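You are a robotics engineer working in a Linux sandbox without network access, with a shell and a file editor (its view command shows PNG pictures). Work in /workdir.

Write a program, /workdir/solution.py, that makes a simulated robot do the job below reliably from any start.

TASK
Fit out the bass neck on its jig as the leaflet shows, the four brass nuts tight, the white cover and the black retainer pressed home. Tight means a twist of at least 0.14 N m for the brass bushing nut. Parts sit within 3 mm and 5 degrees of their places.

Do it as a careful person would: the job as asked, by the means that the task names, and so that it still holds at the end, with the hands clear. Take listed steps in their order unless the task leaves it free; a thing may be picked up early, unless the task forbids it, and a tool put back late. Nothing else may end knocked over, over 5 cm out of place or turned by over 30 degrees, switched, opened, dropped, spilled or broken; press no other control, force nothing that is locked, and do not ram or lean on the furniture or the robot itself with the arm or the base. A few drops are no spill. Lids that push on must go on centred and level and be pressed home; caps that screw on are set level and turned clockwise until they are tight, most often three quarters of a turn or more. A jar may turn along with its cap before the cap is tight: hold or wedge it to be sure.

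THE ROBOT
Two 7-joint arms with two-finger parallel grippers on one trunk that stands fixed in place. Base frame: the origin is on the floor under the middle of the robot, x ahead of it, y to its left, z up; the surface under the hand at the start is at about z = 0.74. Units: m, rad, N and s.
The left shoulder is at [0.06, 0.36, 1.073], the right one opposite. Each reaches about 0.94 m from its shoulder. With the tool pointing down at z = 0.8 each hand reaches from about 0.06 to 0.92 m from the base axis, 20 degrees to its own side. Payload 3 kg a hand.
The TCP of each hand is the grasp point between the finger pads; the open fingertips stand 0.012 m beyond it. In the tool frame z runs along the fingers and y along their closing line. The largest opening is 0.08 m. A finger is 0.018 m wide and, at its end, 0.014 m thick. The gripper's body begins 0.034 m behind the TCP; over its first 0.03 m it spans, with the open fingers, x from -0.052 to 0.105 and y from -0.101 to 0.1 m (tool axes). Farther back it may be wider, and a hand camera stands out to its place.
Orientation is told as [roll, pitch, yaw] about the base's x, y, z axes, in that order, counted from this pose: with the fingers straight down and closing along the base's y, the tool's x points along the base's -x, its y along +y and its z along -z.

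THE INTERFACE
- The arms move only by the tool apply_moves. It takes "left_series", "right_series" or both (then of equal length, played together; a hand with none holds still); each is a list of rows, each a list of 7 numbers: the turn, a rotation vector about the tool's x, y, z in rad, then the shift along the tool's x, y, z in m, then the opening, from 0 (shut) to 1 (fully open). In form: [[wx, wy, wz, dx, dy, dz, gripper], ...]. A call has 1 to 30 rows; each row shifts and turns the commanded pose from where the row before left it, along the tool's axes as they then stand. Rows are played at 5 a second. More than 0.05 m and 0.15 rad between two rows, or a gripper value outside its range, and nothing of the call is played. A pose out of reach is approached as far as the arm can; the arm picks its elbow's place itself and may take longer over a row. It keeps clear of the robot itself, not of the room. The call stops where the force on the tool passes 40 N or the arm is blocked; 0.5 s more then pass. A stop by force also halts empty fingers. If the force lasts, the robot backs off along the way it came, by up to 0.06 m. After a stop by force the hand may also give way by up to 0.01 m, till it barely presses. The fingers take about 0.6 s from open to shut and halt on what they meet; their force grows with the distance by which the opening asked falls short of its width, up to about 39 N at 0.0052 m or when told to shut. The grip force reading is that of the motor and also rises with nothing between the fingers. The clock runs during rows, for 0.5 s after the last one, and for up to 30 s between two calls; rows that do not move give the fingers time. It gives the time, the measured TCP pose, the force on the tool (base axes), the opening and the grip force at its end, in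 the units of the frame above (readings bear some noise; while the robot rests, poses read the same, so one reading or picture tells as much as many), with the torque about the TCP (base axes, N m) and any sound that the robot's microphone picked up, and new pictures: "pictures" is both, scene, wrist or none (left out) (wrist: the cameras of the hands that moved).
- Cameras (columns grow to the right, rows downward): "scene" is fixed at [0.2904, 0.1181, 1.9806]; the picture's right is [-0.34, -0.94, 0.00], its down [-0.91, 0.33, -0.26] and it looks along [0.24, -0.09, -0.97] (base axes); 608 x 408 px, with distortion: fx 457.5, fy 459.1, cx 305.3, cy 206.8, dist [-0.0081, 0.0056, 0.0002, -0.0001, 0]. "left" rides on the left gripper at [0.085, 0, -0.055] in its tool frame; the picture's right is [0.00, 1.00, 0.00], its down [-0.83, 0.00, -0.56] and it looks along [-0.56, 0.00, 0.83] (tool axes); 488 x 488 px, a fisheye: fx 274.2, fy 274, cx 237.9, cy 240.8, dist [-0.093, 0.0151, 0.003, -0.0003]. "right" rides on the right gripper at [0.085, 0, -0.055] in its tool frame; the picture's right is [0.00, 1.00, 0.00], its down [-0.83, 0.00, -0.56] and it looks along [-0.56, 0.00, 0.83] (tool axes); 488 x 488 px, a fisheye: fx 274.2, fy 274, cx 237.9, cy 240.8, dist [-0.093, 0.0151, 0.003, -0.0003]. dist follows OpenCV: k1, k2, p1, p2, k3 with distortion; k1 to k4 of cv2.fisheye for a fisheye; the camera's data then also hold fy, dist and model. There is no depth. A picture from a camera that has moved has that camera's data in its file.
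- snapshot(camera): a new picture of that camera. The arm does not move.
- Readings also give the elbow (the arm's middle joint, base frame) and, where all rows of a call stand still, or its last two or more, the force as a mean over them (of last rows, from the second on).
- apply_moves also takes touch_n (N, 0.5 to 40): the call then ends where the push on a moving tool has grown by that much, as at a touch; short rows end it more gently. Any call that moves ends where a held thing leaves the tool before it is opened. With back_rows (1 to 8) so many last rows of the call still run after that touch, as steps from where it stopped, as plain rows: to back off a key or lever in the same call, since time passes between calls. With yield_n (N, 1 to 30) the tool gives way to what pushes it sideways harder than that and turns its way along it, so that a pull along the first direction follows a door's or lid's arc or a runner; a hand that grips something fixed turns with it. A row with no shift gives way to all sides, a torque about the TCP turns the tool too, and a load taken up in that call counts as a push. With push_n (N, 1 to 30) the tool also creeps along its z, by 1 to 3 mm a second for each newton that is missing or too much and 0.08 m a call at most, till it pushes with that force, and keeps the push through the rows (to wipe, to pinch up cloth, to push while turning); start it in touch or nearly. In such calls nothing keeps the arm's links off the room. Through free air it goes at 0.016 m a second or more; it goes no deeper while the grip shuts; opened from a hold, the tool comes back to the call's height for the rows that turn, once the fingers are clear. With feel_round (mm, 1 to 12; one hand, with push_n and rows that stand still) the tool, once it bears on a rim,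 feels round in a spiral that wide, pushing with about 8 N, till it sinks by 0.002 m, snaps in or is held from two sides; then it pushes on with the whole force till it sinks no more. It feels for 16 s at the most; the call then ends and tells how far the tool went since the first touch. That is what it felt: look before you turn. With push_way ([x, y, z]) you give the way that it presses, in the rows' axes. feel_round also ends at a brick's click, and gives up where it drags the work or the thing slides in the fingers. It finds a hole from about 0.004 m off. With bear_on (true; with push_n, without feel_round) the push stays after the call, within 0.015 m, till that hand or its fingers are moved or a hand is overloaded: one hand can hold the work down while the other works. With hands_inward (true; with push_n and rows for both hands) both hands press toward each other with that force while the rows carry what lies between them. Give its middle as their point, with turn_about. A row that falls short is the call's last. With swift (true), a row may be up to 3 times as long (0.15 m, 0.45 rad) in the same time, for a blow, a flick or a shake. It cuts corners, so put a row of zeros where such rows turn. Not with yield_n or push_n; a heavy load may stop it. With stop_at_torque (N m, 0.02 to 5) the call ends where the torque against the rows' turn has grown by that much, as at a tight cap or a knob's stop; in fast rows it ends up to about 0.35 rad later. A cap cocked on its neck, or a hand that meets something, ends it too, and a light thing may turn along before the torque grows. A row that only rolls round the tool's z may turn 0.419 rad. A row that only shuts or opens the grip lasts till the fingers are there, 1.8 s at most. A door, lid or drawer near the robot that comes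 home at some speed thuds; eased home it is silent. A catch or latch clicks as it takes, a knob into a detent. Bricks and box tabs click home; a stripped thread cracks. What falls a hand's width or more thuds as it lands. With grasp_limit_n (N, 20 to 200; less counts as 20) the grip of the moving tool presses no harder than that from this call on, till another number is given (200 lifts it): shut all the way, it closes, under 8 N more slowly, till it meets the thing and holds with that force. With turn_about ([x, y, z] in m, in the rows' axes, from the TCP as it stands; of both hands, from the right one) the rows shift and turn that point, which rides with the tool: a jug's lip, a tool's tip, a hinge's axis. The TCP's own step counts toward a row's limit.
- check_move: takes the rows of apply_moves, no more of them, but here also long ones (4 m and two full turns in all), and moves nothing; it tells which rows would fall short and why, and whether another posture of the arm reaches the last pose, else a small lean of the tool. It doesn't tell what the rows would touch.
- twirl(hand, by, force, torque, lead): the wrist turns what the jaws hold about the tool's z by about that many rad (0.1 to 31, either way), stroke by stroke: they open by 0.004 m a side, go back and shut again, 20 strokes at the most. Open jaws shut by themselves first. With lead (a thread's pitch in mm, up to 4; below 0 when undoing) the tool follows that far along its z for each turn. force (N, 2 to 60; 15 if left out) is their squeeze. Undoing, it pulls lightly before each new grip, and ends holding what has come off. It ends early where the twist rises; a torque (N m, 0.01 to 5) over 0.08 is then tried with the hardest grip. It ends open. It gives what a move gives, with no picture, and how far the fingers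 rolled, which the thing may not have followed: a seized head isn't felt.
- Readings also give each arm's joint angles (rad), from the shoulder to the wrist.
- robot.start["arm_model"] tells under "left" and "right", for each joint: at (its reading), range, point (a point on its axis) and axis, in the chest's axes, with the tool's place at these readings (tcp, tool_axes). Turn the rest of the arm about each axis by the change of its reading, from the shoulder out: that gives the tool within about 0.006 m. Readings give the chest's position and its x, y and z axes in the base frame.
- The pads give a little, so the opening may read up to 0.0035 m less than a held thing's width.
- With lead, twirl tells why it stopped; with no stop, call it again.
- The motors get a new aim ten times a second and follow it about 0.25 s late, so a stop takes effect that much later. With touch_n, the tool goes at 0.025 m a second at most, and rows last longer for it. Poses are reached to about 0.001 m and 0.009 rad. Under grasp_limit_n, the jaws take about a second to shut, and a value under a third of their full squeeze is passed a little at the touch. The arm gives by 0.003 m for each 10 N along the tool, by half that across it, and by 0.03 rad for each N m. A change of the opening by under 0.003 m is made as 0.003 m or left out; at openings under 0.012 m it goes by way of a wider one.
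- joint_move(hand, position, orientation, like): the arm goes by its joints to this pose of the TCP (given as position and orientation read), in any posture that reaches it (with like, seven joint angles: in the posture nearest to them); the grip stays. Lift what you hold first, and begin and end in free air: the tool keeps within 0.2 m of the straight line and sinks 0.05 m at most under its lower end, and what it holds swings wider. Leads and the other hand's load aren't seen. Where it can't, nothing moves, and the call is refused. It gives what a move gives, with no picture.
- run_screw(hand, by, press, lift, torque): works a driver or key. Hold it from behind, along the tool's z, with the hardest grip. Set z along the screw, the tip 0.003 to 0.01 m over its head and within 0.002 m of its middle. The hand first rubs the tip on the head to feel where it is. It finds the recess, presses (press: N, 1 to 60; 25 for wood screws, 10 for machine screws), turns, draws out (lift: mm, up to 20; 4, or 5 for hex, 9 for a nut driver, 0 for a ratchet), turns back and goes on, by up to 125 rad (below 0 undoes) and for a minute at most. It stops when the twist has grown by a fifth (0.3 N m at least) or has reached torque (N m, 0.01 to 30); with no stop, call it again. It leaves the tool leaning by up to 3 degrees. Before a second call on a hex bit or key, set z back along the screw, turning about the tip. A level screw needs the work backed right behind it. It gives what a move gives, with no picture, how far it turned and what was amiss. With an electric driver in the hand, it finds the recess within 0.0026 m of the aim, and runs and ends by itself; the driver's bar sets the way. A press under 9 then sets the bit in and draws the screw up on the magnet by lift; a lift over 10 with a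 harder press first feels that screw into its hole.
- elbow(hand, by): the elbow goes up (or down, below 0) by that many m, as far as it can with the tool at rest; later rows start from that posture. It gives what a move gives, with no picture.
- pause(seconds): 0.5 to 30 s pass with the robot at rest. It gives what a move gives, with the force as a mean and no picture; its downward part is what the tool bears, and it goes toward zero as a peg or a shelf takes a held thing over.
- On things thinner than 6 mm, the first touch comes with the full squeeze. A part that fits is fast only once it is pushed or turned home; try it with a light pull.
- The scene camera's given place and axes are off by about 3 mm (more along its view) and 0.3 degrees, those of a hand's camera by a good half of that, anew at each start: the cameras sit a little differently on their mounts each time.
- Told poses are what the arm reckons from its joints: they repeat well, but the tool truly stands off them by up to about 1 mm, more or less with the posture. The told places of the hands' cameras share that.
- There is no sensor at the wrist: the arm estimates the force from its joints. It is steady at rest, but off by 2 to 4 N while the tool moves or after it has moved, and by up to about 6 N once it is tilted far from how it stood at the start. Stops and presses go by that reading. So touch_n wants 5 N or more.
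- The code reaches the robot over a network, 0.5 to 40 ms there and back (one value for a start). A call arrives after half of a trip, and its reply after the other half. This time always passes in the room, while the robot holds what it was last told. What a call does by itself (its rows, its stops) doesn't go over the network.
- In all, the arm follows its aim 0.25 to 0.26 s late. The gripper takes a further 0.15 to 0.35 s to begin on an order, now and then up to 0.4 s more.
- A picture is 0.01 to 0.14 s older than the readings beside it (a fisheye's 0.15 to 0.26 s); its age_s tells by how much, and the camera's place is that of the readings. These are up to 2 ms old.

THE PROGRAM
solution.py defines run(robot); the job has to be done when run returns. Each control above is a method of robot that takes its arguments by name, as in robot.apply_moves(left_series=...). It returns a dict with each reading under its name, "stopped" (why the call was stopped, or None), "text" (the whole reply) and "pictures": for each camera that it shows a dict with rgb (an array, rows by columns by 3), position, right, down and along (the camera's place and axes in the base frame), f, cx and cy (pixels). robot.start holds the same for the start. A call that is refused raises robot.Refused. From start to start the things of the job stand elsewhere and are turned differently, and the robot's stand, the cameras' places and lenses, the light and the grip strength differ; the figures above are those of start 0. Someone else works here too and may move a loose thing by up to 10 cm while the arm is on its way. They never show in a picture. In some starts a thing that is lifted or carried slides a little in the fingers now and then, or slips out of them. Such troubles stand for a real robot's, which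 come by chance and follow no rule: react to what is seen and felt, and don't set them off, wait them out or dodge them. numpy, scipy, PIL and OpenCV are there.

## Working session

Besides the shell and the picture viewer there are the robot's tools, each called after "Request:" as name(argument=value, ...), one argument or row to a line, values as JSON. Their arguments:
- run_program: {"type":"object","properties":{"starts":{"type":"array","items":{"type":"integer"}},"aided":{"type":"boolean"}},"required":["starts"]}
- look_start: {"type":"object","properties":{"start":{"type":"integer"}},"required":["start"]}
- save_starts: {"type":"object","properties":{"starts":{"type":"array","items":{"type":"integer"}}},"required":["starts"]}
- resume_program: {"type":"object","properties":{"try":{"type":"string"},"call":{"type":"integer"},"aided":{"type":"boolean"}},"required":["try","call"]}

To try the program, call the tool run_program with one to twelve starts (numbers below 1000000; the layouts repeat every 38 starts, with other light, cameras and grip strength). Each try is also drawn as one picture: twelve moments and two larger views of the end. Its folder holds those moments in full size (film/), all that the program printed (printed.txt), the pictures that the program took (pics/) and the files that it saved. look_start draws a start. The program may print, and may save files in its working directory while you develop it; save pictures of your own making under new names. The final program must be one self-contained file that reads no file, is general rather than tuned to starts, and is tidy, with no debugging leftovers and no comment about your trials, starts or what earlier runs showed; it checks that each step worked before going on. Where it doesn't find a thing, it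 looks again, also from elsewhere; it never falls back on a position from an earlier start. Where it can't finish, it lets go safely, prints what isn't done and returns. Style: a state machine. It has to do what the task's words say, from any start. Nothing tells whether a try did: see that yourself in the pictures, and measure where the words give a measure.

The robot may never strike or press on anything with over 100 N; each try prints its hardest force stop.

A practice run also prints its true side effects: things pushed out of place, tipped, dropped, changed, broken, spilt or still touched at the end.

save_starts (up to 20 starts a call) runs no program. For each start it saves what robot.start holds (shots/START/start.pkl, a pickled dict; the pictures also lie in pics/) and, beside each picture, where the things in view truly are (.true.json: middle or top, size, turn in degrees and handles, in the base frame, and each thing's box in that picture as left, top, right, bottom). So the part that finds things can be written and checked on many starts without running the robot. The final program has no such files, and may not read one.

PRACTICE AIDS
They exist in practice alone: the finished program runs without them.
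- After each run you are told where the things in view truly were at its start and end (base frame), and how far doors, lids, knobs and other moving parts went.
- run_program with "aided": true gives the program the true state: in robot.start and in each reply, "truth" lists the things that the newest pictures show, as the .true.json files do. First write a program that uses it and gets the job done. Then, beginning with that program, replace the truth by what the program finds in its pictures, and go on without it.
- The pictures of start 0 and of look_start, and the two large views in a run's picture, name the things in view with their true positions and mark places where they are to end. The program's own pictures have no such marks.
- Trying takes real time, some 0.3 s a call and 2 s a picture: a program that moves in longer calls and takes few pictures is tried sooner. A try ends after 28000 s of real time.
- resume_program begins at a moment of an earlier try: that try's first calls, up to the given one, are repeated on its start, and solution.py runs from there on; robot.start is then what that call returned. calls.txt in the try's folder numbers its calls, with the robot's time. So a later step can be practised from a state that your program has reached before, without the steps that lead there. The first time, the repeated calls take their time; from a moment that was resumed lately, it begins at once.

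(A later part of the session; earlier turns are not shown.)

```bash
cd /workdir && for r in runs/0{19,20,21,22,23}_start*; do echo "== $r"; awk '/MOVE retainer/{f=1} /STATE COVER/{f=0} f' $r/trace.txt | grep -E "MOVE ret|push 15|insert|inhand|seen_in ret|not home" | sed -E 's/np.float64\(([^)]*)\)/\1/g; s/\[[0-9]+ t=[0-9]+\] +//; s/, / /g; s/\{.feel_round.: [0-9]\}//; s/ F \[.*//; s/tones \[[^]]*\]//; s/MOVE retainer \[[^]]*\]/\nMOVE/; s/ TRUE.*//; s/seen_in retainer//; s/(insert \w+ off \[[^]]*\]).*/\1/; s/ n=[0-9]+//; s/ 0.01[0-9]+$//' | tr '\n' '|' | sed 's/||/\n/g' | cut -c1-420; echo; done 2>/dev/null | grep -v '^$'
```

```text
== runs/019_start4
|MOVE seat right>right cost 0.0 lean 0,0 w19 p0.0|inhand [-0.3 0.07 -0.22] [-0.07 -0.18 0.0] s=0.66 | best [-1.24 -0.53 0.24] [1.17 -1.43 0.37] s=0.67 n=58 |push 15  went [-0.3 -0.2 -7.2] z 815.4|insert True off [-0.31 0.64 -0.1]| 1 True [0.51 0.57 0.16] [0.18 -0.48 -0.0] s=0.62 off [-0.5 0.4 0.2] | 1 True [-0.38 0.15 -0.11] [-0.3 -0.3 -0.0] s=0.56 off [-0.2 -0.4 -0.1] |
== runs/019_start5
|MOVE seat right>right cost 0.0 lean 0,0 w19 p0.0|inhand [-0.51 -0.01 -0.36] [0.04 -0.19 -0.01] s=0.59 | best [-1.41 0.01 0.17] [0.06 -1.08 -0.08] s=0.63 n=58 |push 15  went [-0.4 0.1 -7.1] z 815.3|insert True off [-0.29 0.71 0.44]| 1 True [0.21 0.27 0.01] [-0.41 -0.48 0.0] s=0.57 off [-0.3 0.1 0.0] | 1 True [-0.61 0.55 -0.09] [-0.25 -0.94 -0.0] s=0.57 off [-0.6 -0.8 -0.1] |
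== runs/019_start6
== runs/019_start7
|MOVE seat right>right cost 0.0 lean 0,0 w19 p0.0|inhand [-0.27 0.12 -0.28] [0.14 -0.42 0.01] s=0.64 | best [-1.05 0.2 0.09] [0.21 -1.4 -0.32] s=0.69 n=58 |insert True off [0.52 0.09 0.59]| 1 True [-0.2 -0.39 -0.0] [0.42 -0.58 -0.0] s=0.66 off [0.3 0.2 0.6] | 1 True [-0.4 -0.07 -0.09] [-0.4 -0.31 -0.0] s=0.47 off [0.0 -0.5 -0.1] |
== runs/020_start10
|MOVE seat right>right cost 0.4 lean 5,5 w19 p0.0|inhand [-0.6 0.2 -0.2] [0.0 -0.6 0.0] s=0.66/0.66 |insert True off [0.13 0.38 0.21]| 1/1 True s=0.70  off [0.0 -0.1 0.2] | 1/1 True s=0.58  off [-0.4 -0.6 -0.1] |
== runs/020_start2
|MOVE seat right>right cost 0.0 lean 0,0 w19 p0.0|inhand [-0.8 -0.0 -0.2] [0.2 -0.9 0.0] s=0.68/0.68 |push 15  went [-0.2 0.6 -6.6] z 814.7|insert True off [0.14 0.67 0.24]| 1/1 True s=0.64  off [0.6 0.2 2.0] | 1/1 True s=0.56  off [-0.3 -0.5 -0.0] |
== runs/020_start20
== runs/020_start24
== runs/021_start12
|MOVE seat right>right cost 2.0 lean 22,40 w19 p0.3|inhand [-0.6 0.1 -1.9] [0.0 -19.4 -0.0] s=0.74/0.64 SLID| 1/3 False s=0.25  off [1.3 0.4 2.2] 
MOVE seat right>right cost 2.7 lean 27,35 w19 p0.0|inhand [-0.6 -0.0 -0.2] [0.0 0.0 0.0] s=0.62/0.62 |insert True off [0.24 0.36 0.64]| 1/1 True s=0.75  off [-0.3 -0.4 2.1] | 1/1 True s=0.55  off [-0.2 -0.8 -0.2] |
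== runs/021_start19
|MOVE spot right>right cost 1.3 lean 15,15 w19 p0.0|inhand [-0.6 0.2 -0.1] [0.0 -1.0 0.0] s=0.60/0.60 |inhand [-0.1 0.2 -0.2] [0.1 -0.9 -0.2] s=0.70/0.70  0.0389|inhand [-0.1 -0.0 0.0] [-0.1 0.7 -0.1] s=0.49/0.49 |insert True off [-0.57 -0.63 0.08]|inhand [-0.3 -0.2 -0.4] [-0.1 0.4 -0.9] s=0.50/0.50 |insert True off [-0.41 -0.09 -0.18]|inhand [-0.0 0.1 0.0] [-0.1 0.4 0.6] s=0.55/0.55 |insert True off [-0.52 0.71 0.24
MOVE seat right>right cost 0.0 lean 0,0 w19 p0.0|inhand [-0.6 0.0 -0.1] [0.0 -0.4 0.0] s=0.58/0.58 |insert True off [0.06 0.62 0.3]| 1/1 True s=0.64  off [-0.3 -0.0 0.3] | 1/1 True s=0.53  off [-0.5 -0.3 0.0] |
== runs/021_start24
== runs/021_start9
|MOVE seat right>right cost 0.0 lean 0,0 w19 p0.0|inhand [-0.2 0.0 -0.1] [0.0 -0.5 -0.0] s=0.64/0.64 |insert True off [0.55 0.2 0.24]| 1/1 True s=0.73  off [-0.0 0.3 0.3] | 1/1 True s=0.63  off [-0.2 -0.5 -0.1] |
== runs/022_start15
|MOVE seat left>left cost 1.1 lean 5,5 w19 p0.0| 3/3 False s=0.21  off [-0.6 -0.5 2.2] 
MOVE seat right>left cost 1.1 lean 0,0 w19 p0.6|inhand [-0.4 0.2 -0.1] [0.1 -0.5 -0.0] s=0.73/0.73 
MOVE seat right>left cost 0.7 lean 0,0 w9 p0.3|inhand [-2.0 0.1 0.1] [0.1 -0.4 -0.0] s=0.70/0.50 SLID 0.0075|inhand [-0.4 0.2 -0.0] [-0.0 -0.6 -0.0] s=0.73/0.73 |insert True off [-0.11 0.06 1.12]| 1/1 True s=0.58  off [-0.6 -0.3 1.1] | 1/1 True s=0.56  off [-0.0 -0.1 -0.0] |
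== runs/022_start18
|MOVE seat right>right cost 0.0 lean 0,0 w19 p0.0| 3/3 False s=0.24  off [0.1 0.2 0.0] | 3/3 False s=0.26  off [-0.9 0.3 0.7] 
MOVE seat right>right cost 3.4 lean 38,25 w19 p0.6|inhand [-3.7 0.0 -0.3] [-0.0 -30.0 0.0] s=0.59/0.38 SLID
MOVE seat right>right cost 2.0 lean 47,15 w19 p0.3|inhand [-0.1 -0.0 -0.0] [0.1 0.4 -0.0] s=0.51/0.51 |insert True off [0.0 0.14 0.65]| 1/1 True s=0.60  off [-0.2 -0.2 -0.0] | 1/1 True s=0.43  off [-0.4 -0.3 0.1] |
== runs/022_start31
|MOVE seat right>right cost 1.2 lean 20,20 w19 p0.0
MOVE seat right>left cost 2.0 lean 15,0 w9 p0.6|inhand [-0.7 -0.1 -0.1] [-0.0 -9.5 0.0] s=0.67/0.56 SLID 0.0076|inhand [0.8 0.2 0.3] [-0.1 -0.3 -0.0] s=0.56/0.56 |insert True off [-0.21 -0.57 1.08]| 1/1 True s=0.54  off [-0.2 -0.3 0.1] | 1/1 True s=0.52  off [-0.1 -0.7 -0.1] |
== runs/022_start33
== runs/023_start1
|MOVE seat right>right cost 0.0 lean 0,0 w19 p0.0| 3/3 False s=0.24  off [-0.2 0.1 4.2] 
MOVE seat left>right cost 1.3 lean 0,0 w5 p0.8|inhand [-1.5 0.0 -0.3] [-0.1 -0.6 0.0] s=0.84/0.84  0.0036|inhand [-0.6 0.0 -0.1] [0.1 -0.4 -0.0] s=0.57/0.57 |push 15  went [1.5 -2.1 -4.9] z 818.7|insert False off [2.01 -1.75 2.79]|inhand [1.2 0.3 0.3] [-0.1 10.1 -0.0] s=0.55/0.44 SLID|push 15  went [0.3 5.6 -7.5] z 812.4|insert True off [-0.13 5.54 -3.57]| 1/1 False s=0.48  off [-5.5 0.3 -3.5] | 2/2 False s=0.38  off
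MOVE spot left>left cost 2.8 lean 13,50 w19 p0.3|inhand [0.7 0.1 -0.2] [0.0 5.4 0.0] s=0.89/0.58 SLID
MOVE seat right>right cost 2.0 lean 23,40 w19 p0.3|inhand [1.1 0.1 -0.0] [-0.1 0.0 0.0] s=0.41/0.31 SLID|push 15  went [-2.8 1.6 -3.3] z 822.0|insert the retainer has slipped out of the fingers off [-2.92 1.88 3.59] [-0.48 0.1 0.06]|
== runs/023_start20
|MOVE spot right>right cost 1.7 lean 23,10 w5 p0.8|inhand [-0.2 0.2 -0.0] [0.2 0.8 0.5] s=0.54/0.54 |insert True off [-0.82 -1.69 -0.68]|inhand [-0.5 0.3 -0.0] [0.7 0.3 0.2] s=0.62/0.62 |insert True off [-0.26 -1.89 -1.0]|inhand [-0.9 1.2 -0.1] [-0.7 0.3 -2.5] s=0.62/0.62 |insert True off [-1.11 -0.79 -0.39]|inhand [-0.4 -0.2 1.9] [-4.9 -0.5 1.5] s=0.60/0.47 SLID|inhand [-0.4 0.3 0.5] [0.5 -0.7 -0.0] s=0.55/0.55 |ins
MOVE seat right>left cost 1.7 lean 0,0 w9 p0.3|inhand [0.2 0.1 0.6] [0.0 -5.0 -0.0] s=0.76/0.65 SLID 0.0076|inhand [0.1 0.0 -0.0] [0.1 0.5 -0.0] s=0.72/0.72 |push 15  went [0.0 2.4 -5.9] z 816.5|insert False off [-0.09 2.26 2.78]|inhand [-1.3 0.0 -0.4] [0.0 -10.5 0.0] s=0.81/0.37 SLID|insert True off [0.57 0.01 0.54]| 1/1 True s=0.61  off [-0.4 0.2 0.1] | 1/1 True s=0.55  off [-0.7 -0.0 2.0] |
== runs/023_start25
== runs/023_start3
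|MOVE seat right>right cost 0.0 lean 0,0 w19 p0.0
MOVE spot right>right cost 2.9 lean 14,14 w19 p0.6|inhand [0.8 0.1 0.3] [-0.0 0.3 0.0] s=0.80/0.80 
MOVE seat right>right cost 2.0 lean 23,40 w19 p0.3|inhand [0.8 0.0 1.4] [0.0 13.4 0.0] s=0.60/0.40 SLID|push 15  went [0.4 -0.1 -2.1] z 827.4|insert False off [0.44 0.37 9.72]|inhand [-0.7 0.2 -0.3] [0.0 0.1 -0.0] s=0.55/0.55 |push 15  went [0.7 0.2 -8.8] z 818.3|insert True off [1.62 0.26 0.52]| 1/1 True s=0.58  off [0.4 2.1 2.0] | 1/1 True s=0.58  off [-0.1 -0.2 -0.0] |RETAINER: the retainer is not home| 1/1 True s
```

```bash
cd /workdir && for k in "machine head" washer "brass nut" "bone nut" retainer cover; do for v in True False; do echo -n "$k $v: "; grep -h "seen_in $k" runs/02[0-3]*/trace.txt | grep -oE "$v s=[0-9.]+" | cut -d= -f2 | sort -n | awk '{a[NR]=$1} END{printf "n=%d low:",NR; for(i=1;i<=6&&i<=NR;i++) printf " %s",a[i]; printf " med %s high:",a[int(NR/2)+1]; for(i=NR-4;i<=NR;i++) if(i>0) printf " %s",a[i]; print ""}'; done; done; sed -n 60,200p src/c_camera.py
```

```text
machine head True: n=136 low: 0.42 0.42 0.43 0.43 0.44 0.44 med 0.59 high: 0.66 0.66 0.67 0.67 0.67
machine head False: n=95 low: 0.00 0.00 0.25 0.26 0.27 0.27 med 0.37 high: 0.44 0.44 0.45 0.46 0.55
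washer True: n=78 low: 0.40 0.44 0.53 0.54 0.58 0.58 med 0.67 high: 0.74 0.74 0.75 0.76 0.76
washer False: n=56 low: 0.00 0.00 0.00 0.00 0.00 0.00 med 0.36 high: 0.45 0.45 0.45 0.46 0.51
brass nut True: n=132 low: 0.58 0.59 0.60 0.61 0.62 0.62 med 0.74 high: 0.86 0.87 0.87 0.89 0.90
brass nut False: n=6 low: 0.38 0.38 0.44 0.45 0.45 0.57 med 0.45 high: 0.38 0.44 0.45 0.45 0.57
bone nut True: n=19 low: 0.43 0.54 0.69 0.75 0.75 0.80 med 0.85 high: 0.88 0.88 0.89 0.92 0.93
bone nut False: n=3 low: 0.38 0.41 0.42 med 0.41 high: 0.38 0.41 0.42
retainer True: n=30 low: 0.43 0.48 0.52 0.53 0.53 0.54 med 0.60 high: 0.68 0.70 0.71 0.73 0.75
retainer False: n=8 low: 0.21 0.24 0.24 0.25 0.26 0.32 med 0.26 high: 0.25 0.26 0.32 0.38 0.48
cover True: n=27 low: 0.69 0.72 0.73 0.74 0.76 0.77 med 0.85 high: 0.90 0.90 0.91 0.93 0.95
cover False: n=7 low: 0.17 0.17 0.18 0.19 0.20 0.20 med 0.19 high: 0.18 0.19 0.20 0.20 0.21
    def project(self, points):
        local = (points - self.eye) @ self.place[:3, :3]
        radius = np.hypot(local[..., 0], local[..., 1]) + 1e-12
        angle = np.arctan2(radius, local[..., 2])
        bent = angle * np.polyval(np.r_[self.bend[::-1], 1], np.minimum(angle, 1.3) ** 2)
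        return local[..., :2] * (bent / radius)[..., None] * self.focal + self.centre

    def sample(self, pixels, image=None, how=cv2.INTER_LINEAR):
        pixels = np.asarray(pixels, np.float32)
        count = pixels.size // 2
        table = np.resize(pixels, (-(-count // 1024), 1024, 2))
        image = self.rgb if image is None else image
        values = cv2.remap(image, table, None, how, borderMode=cv2.BORDER_REPLICATE)
        return values.reshape((-1,) + image.shape[2:])[:count].reshape(pixels.shape[:-1] + image.shape[2:])

    def shows(self, points, pixels=None):
        """Which points lie in the picture and are not hidden by the hand."""
        pixels = self.project(points) if pixels is None else pixels
        size = np.array(self.rgb.shape[1::-1])
        seen = (pixels > 5).all(-1) & (pixels < size - 6).all(-1) & (np.linalg.norm(pixels - self.centre, axis=-1) < 265)
        back = inverse(self.tool)
        eye = apply(back, self.eye)
        rate = 1 / (apply(back, points) - eye + 1e-12)
        for low, high in [*finger_boxes(self.width), BODY_BOXES[0]]:
            a, b = (low - 1.2 * MM - eye) * rate, (high + 1.2 * MM - eye) * rate
            enter, leave = np.minimum(a, b).max(-1), np.maximum(a, b).min(-1)
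            seen &= ~((enter < leave) & (enter < 1) & (leave > 0))
        return seen


# ---------------------------------------------------------------- fitting a shape's edges to pictures

def visible_edges(shape, place, picture, terrain=None):
    """Edge points of the placed shape that show: their indices, pixels and normals in the picture."""
    index = shape.seen_from(apply(inverse(place), picture.eye))
    points = apply(place, shape.points[index])
    pixels = picture.project(points)
    seen = picture.shows(points, pixels)
    if terrain:
        seen &= ~terrain.hides(points, picture.eye)
    index, pixels = index[seen], pixels[seen]
    along = unit(picture.project(apply(place, shape.points[index] + 0.1 * MM * shape.ways[index])) - pixels)
    return index, pixels, along[:, ::-1] * [1, -1]


def nearest_edges(picture, pixels, normals, reach):
    """How far along each normal the best edge lies (pixels), and how clear it is (0 to 1)."""
    steps = np.arange(-reach - 1, reach + 1.01, 0.5)
    lanes = np.array([-1, 0, 1])[:, None] * (normals[:, ::-1] * [1, -1])[:, None, None]
    spots = pixels[:, None, None] + steps[:, None, None] * normals[:, None, None] + lanes
    colours = picture.sample(spots, how=cv2.INTER_CUBIC).mean(2)
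    slope = np.linalg.norm(colours[:, 2:] - colours[:, :-2], axis=2)
    peak = np.zeros(slope.shape, bool)
    peak[:, 1:-1] = (slope[:, 1:-1] >= slope[:, 2:]) & (slope[:, 1:-1] >= slope[:, :-2])
    floor = 2.5 + 0.04 * colours.mean((1, 2))
    worth = peak * np.sqrt(slope) * np.exp(-(steps[1:-1] / reach) ** 2)
    row, best = np.arange(len(pixels)), np.clip(worth.argmax(1), 1, len(steps) - 4)
    before, top, after = (slope[row, best + k] for k in (-1, 0, 1))
    offset = steps[best + 1] + 0.25 * np.clip((before - after) / np.minimum(before - 2 * top + after, -1e-6), -2, 2)
    return offset, peak[row, best] * top ** 2 / (top ** 2 + floor ** 2)


Fit = collections.namedtuple("Fit", "place support count firmness")


def fit(shape, guess, pictures, slack, reaches=(5, 3, 2, 1.5), terrain=None, pivot=None):
    """Moves the shape from the guess till its edges lie on those of the pictures.

    slack tells how far each of the six parts of a step may plausibly go, turning about the shape's origin or the pivot.
    The result's support is the share of the visible edges that were found, its firmness the information that the
    pictures give about the step.
    """
    at_pivot = np.eye(6)
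    if pivot is not None:
        at_pivot[:3, 3:] = np.cross(np.eye(3), pivot - guess[:3, 3]).T
    place, prior = guess, at_pivot.T @ np.diag(1 / np.maximum(slack, 1e-6) ** 2) @ at_pivot
    support, count, firmness = 0.0, 0, np.zeros((6, 6))
    for reach in reaches:
        found = []
        for picture in pictures:
            index, pixels, normals = visible_edges(shape, place, picture, terrain)
            if len(index):
                offset, clear = nearest_edges(picture, pixels, normals, reach)
                points = apply(place, shape.points[index])
                pull = np.stack([((picture.project(points + 1e-5 * axis) - pixels) * normals).sum(1) / 1e-5
                                 for axis in np.eye(3)], 1)
                found.append((np.c_[pull, np.cross(points - place[:3, 3], pull)], offset, clear))
        if not found:
            return Fit(place, 0.0, 0, firmness)
        rates, offset, clear = (np.concatenate(part) for part in zip(*found))
        drift, step = step_between(guess, place), np.zeros(6)
        for width in (reach, 0.5 * reach, 0.3 * reach, 0.3 * reach):
            weight = clear / (1 + ((offset - rates @ step) / width) ** 2)
            firmness = rates.T @ (weight[:, None] * rates)
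            step = np.linalg.solve(firmness + prior, rates.T @ (weight * offset) - prior @ drift)
        place = nudged(place, step)
        support, count = float(np.mean(clear * np.exp(-((offset - rates @ step) / 0.9) ** 2))), len(offset)
    return Fit(place, support, count, firmness)


def slack(flat=0.0, height=0.0, lean=0.0, spin=0.0):
    """Plausible errors, in mm and degrees, as the six parts of a step."""
    return np.r_[np.array([flat, flat, height]) * MM, np.radians([lean, lean, spin])]


def calibrate(pictures, plate):
    """The plate's pose and the camera's true seat on its mount, from one hand's pictures of the plate; or None."""
    posture, guess, x = np.diag(slack(0.4, 0.4, 0.08, 0.08) ** 2), plate, np.zeros(9)

    def unpack(x):
        return nudged(guess, np.r_[x[:2], 0, 0, 0, x[2]]), nudged(np.eye(4), x[3:])

    def misfit(x, sightings):
        plate, mount = unpack(x)
        parts = [root @ step_between(plate, told @ mount @ relative) for told, relative, root in sightings]
        return np.concatenate(parts + [x[3:] / slack(2.5, 2.5, 0.2, 0.2)])

    sideways = [np.array([x, y, 0]) for x in range(-8, 9, 4) for y in range(-8, 9, 4)]
    for widest, shifts in ((8, sideways), (5, [0 * UP, 2.5 * UP, -2.5 * UP]), (3, [0 * UP])):
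        sightings = []
        for picture in pictures:
            fits = [fit(PLATE, shifted(plate, shift * MM), [picture], slack(4, 3, 0.1, 1.5), np.geomspace(widest, 1.5, 5))
                    for shift in shifts]
            seen = max(fits, key=lambda one: one.support)
            if seen.support > 0.4 and seen.count > 60:
                firmness = seen.firmness @ np.linalg.inv(np.eye(6) + posture @ seen.firmness)
                root = np.linalg.cholesky((firmness + firmness.T) / 2 + 1e-6 * np.eye(6)).T
                sightings.append((picture.told, inverse(picture.place) @ seen.place, root))
        if len(sightings) < 3:
            return None
        x = optimize.least_squares(misfit, x, x_scale=MM, loss="soft_l1", args=(sightings,)).x
        plate, mount = unpack(x)
        for picture in pictures:
            picture.place = picture.told @ mount
    supports = [fit(PLATE, plate, [picture], slack(0.5, 0.5, 0.1, 0.2), (2, 1.5)).support for picture in pictures]
    return (plate, mount) if sorted(supports)[1] > 0.75 * max(supports) else None
```

```bash
cd /workdir && grep -E "seen_in (washer [0-9/]+ True s=0.(4|5[0-4])|brass nut [0-9/]+ False|machine head [0-9/]+ False s=0.(4[4-9]|5)|washer [0-9/]+ False s=0.(4[5-9]|5))" runs/02[0-3]*/trace.txt | sed 's/runs.//; s/.trace.txt//; s/, / /g' | cut -c1-170; cat dev/p1.py | head -50
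```

```text
020_start24:[152 t=369]  seen_in machine head 1/1 False s=0.55 n=209 tones [0.3100000023841858 0.05000000074505806 0.029999999329447746] off [3.7 -2.3 0.1] 
020_start24:[229 t=506]  seen_in machine head 3/3 False s=0.44 n=633 tones [0.18000000715255737 0.03999999910593033 0.03999999910593033] off [1.4 -1.3 0.3] 
020_start24:[321 t=659]  seen_in washer 1/1 True s=0.40 n=72 tones [0.11999999731779099 0.1599999964237213 -0.07000000029802322] off [-0.6 -0.5 0.1]  TRUE [0.735 -0.01 0.
020_start24:[335 t=677]  seen_in washer 1/1 True s=0.44 n=56 tones [0.1599999964237213 0.12999999523162842 -0.029999999329447746] off [0.0 -0.2 -0.1]  TRUE [0.687 -0.011 
020_start24:[581 t=1348]  seen_in washer 1/3 False s=0.46 n=72 tones [0.2199999988079071 0.20999999344348907 -0.28999999165534973] off [-0.8 1.3 2.1] 
020_start24:[653 t=1531]  seen_in washer 1/3 False s=0.45 n=72 tones [0.20000000298023224 0.11999999731779099 -0.20000000298023224] off [0.6 1.7 2.2] 
020_start24:[893 t=2150]  seen_in washer 2/3 False s=0.51 n=133 tones [0.25 0.11999999731779099 -0.20999999344348907] off [-0.1 0.1 0.6] 
020_start24:[1026 t=2472]  seen_in washer 2/3 False s=0.45 n=143 tones [0.14000000059604645 0.10999999940395355 -0.1899999976158142] off [-0.4 -0.0 2.5] 
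020_start24:[1086 t=2634]  seen_in washer 1/3 False s=0.45 n=74 tones [0.14000000059604645 0.20999999344348907 -0.30000001192092896] off [-1.1 -0.5 2.1] 
020_start24:[1260 t=3085]  seen_in washer 1/3 False s=0.45 n=71 tones [0.25999999046325684 0.10999999940395355 -0.17000000178813934] off [-0.0 1.3 2.0] 
021_start19:[307 t=561]  seen_in washer 3/3 True s=0.53 n=181 tones [0.12 0.01 0.0] off [-0.2 0.0 0.0]  TRUE [0.741 -0.11 0.8] -45.0 0
021_start19:[610 t=1029]  seen_in brass nut 1/1 False s=0.57 n=128 tones [1.25 -0.05 0.01] off [-0.3 -0.5 6.2] 
021_start24:[179 t=357]  seen_in machine head 2/2 False s=0.44 n=450 tones [-0.28 0.46 0.08] off [6.6 -0.1 -5.2] 
022_start15:[651 t=1363]  seen_in brass nut 3/3 False s=0.45 n=250 tones [0.54 0.11 -0.01] off [-0.3 -0.9 -1.4] 
022_start15:[675 t=1406]  seen_in brass nut 3/3 False s=0.45 n=353 tones [0.42 0.13 -0.01] off [-0.2 -0.2 4.4] 
022_start18:[318 t=605]  seen_in washer 3/3 True s=0.54 n=180 tones [0.3 0.12 0.01] off [0.3 -0.5 -0.8]  TRUE [0.642 0.04 0.8] -37.0 0
022_start18:[336 t=632]  seen_in brass nut 3/3 False s=0.38 n=305 tones [0.46 0.12 0.01] off [1.2 -0.0 -1.5] 
022_start31:[552 t=1146]  seen_in brass nut 3/3 False s=0.44 n=336 tones [0.52 0.08 0.01] off [0.6 0.4 -2.0] 
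022_start33:[169 t=366]  seen_in machine head 1/1 False s=0.44 n=236 tones [0.14 0.07 0.03] off [0.5 -1.7 0.2] 
023_start20:[342 t=768]  seen_in machine head 3/3 False s=0.46 n=738 tones [0.36 0.13 0.03] off [-5.6 4.6 7.0] 
023_start20:[354 t=792]  seen_in machine head 3/3 False s=0.45 n=732 tones [0.39 0.14 0.04] off [-4.5 4.6 6.5] 
023_start3:[443 t=830]  seen_in brass nut 3/3 False s=0.38 n=324 tones [0.29 0.14 0.03] off [0.5 0.1 -0.9] 
"""plans the whole job offline from the found poses of the data starts"""
from lib import *
import time
class FakeRobot:
    start={f'{s}_{k}':v for s,y in(('left',.5),('right',-.5)) for k,v in (('position',[.45,y,1.05]),('orientation',[0,0,0]),('width',.08),('joint angles',[0]*7))}
KN={k.name:k for k in KINDS}
def bench_of(s):
    G,m=pickle.load(open(f'/workdir/dev/cal{s}.pkl','rb')); N,B,Lf,tb=pickle.load(open(f'/workdir/dev/st{s}.pkl','rb'))
    b=Bench(G,Lf); b.board=B; b.corner=tb[0]; b.neck=Part(NECKS,N)
    b.loose=[Part(KN[n],p) for n,p in pickle.load(open(f'/workdir/dev/parts{s}.pkl','rb'))]
    return b
def lean(T): return round(math.degrees(math.acos(np.clip(-T[2,2],-1,1))))
def tell(m):
    if isinstance(m,Drag): return f"DRAG {m.part.kind.name} {m.hand.side} {m.cost:.1f} lean {lean(m.tool)} by {(m.shift*1e3).round()}"
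    a=m.pick.place@m.pick.grip.tool; b=m.put.place@m.put.grip.tool
    return f"{m.part.kind.name[:4]}{'' if m.seat else '>spot'} {m.pick.hand.side[0]}{'>'+m.put.hand.side[0] if m.put.hand is not m.pick.hand else ''} {m.cost:.1f}"+(f"[{lean(a)},{lean(b)},w{m.pick.grip.width*1e3:.0f},p{m.pick.grip.penalty:.1f}]" if lean(a)+lean(b)>1 or m.pick.grip.penalty else '')
def simulate(b):
    rig=Rig(FakeRobot); P=Planner(rig.hands,b); out=[]
    def do(m):
        out.append(tell(m)); p=m.part
        if isinstance(m,Drag): p.place=shifted(p.place,m.shift)
        elif m.seat:
            p.place=shifted(m.put.place,-UP*SEATING[p.kind].release*MM); m.seat.part=p
            if p in b.loose: b.loose.remove(p)
        else:
            T=m.put.place; up=max(p.kind.rests,key=lambda up:up@T[2,:3]); ax=turn_onto(T[:3,:3]@up,UP)@T[:3,:3]
            p.place=pose([*T[:2,3],TABLE-(p.kind.shape.corners@ax[2]).min()],ax)
    for _ in range(6):
        m=P.clearing_move()
        if not m: break
        do(m)
    out.append('|')
    for K in (HEADS,NECKS,WASHERS,NUTS,BONES,RETAINERS,COVERS):
        for _ in range(8):
            if not b.open_seats(K): break
            m=P.next_move([b.neck] if K is NECKS else b.lying(K),b.open_seats(K)[0])
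            if not m: out.append(f'**NO PLAN {K.name}**'); break
            do(m)
    return out
def work(s):
    t0=time.time(); o=simulate(bench_of(s)); return f'== {s} {time.time()-t0:.0f}s '+'; '.join(o)
if __name__=='__main__':
    import multiprocessing as mp
    cv2.setNumThreads(1)
    t0=time.time(); print({k.name:len(grips_of(k)) for k in PINCHES},time.time()-t0)
    with mp.Pool(2) as p:
        for r in p.imap(work,[int(a) for a in sys.argv[1:]] or STARTS): print(r,flush=True)
```

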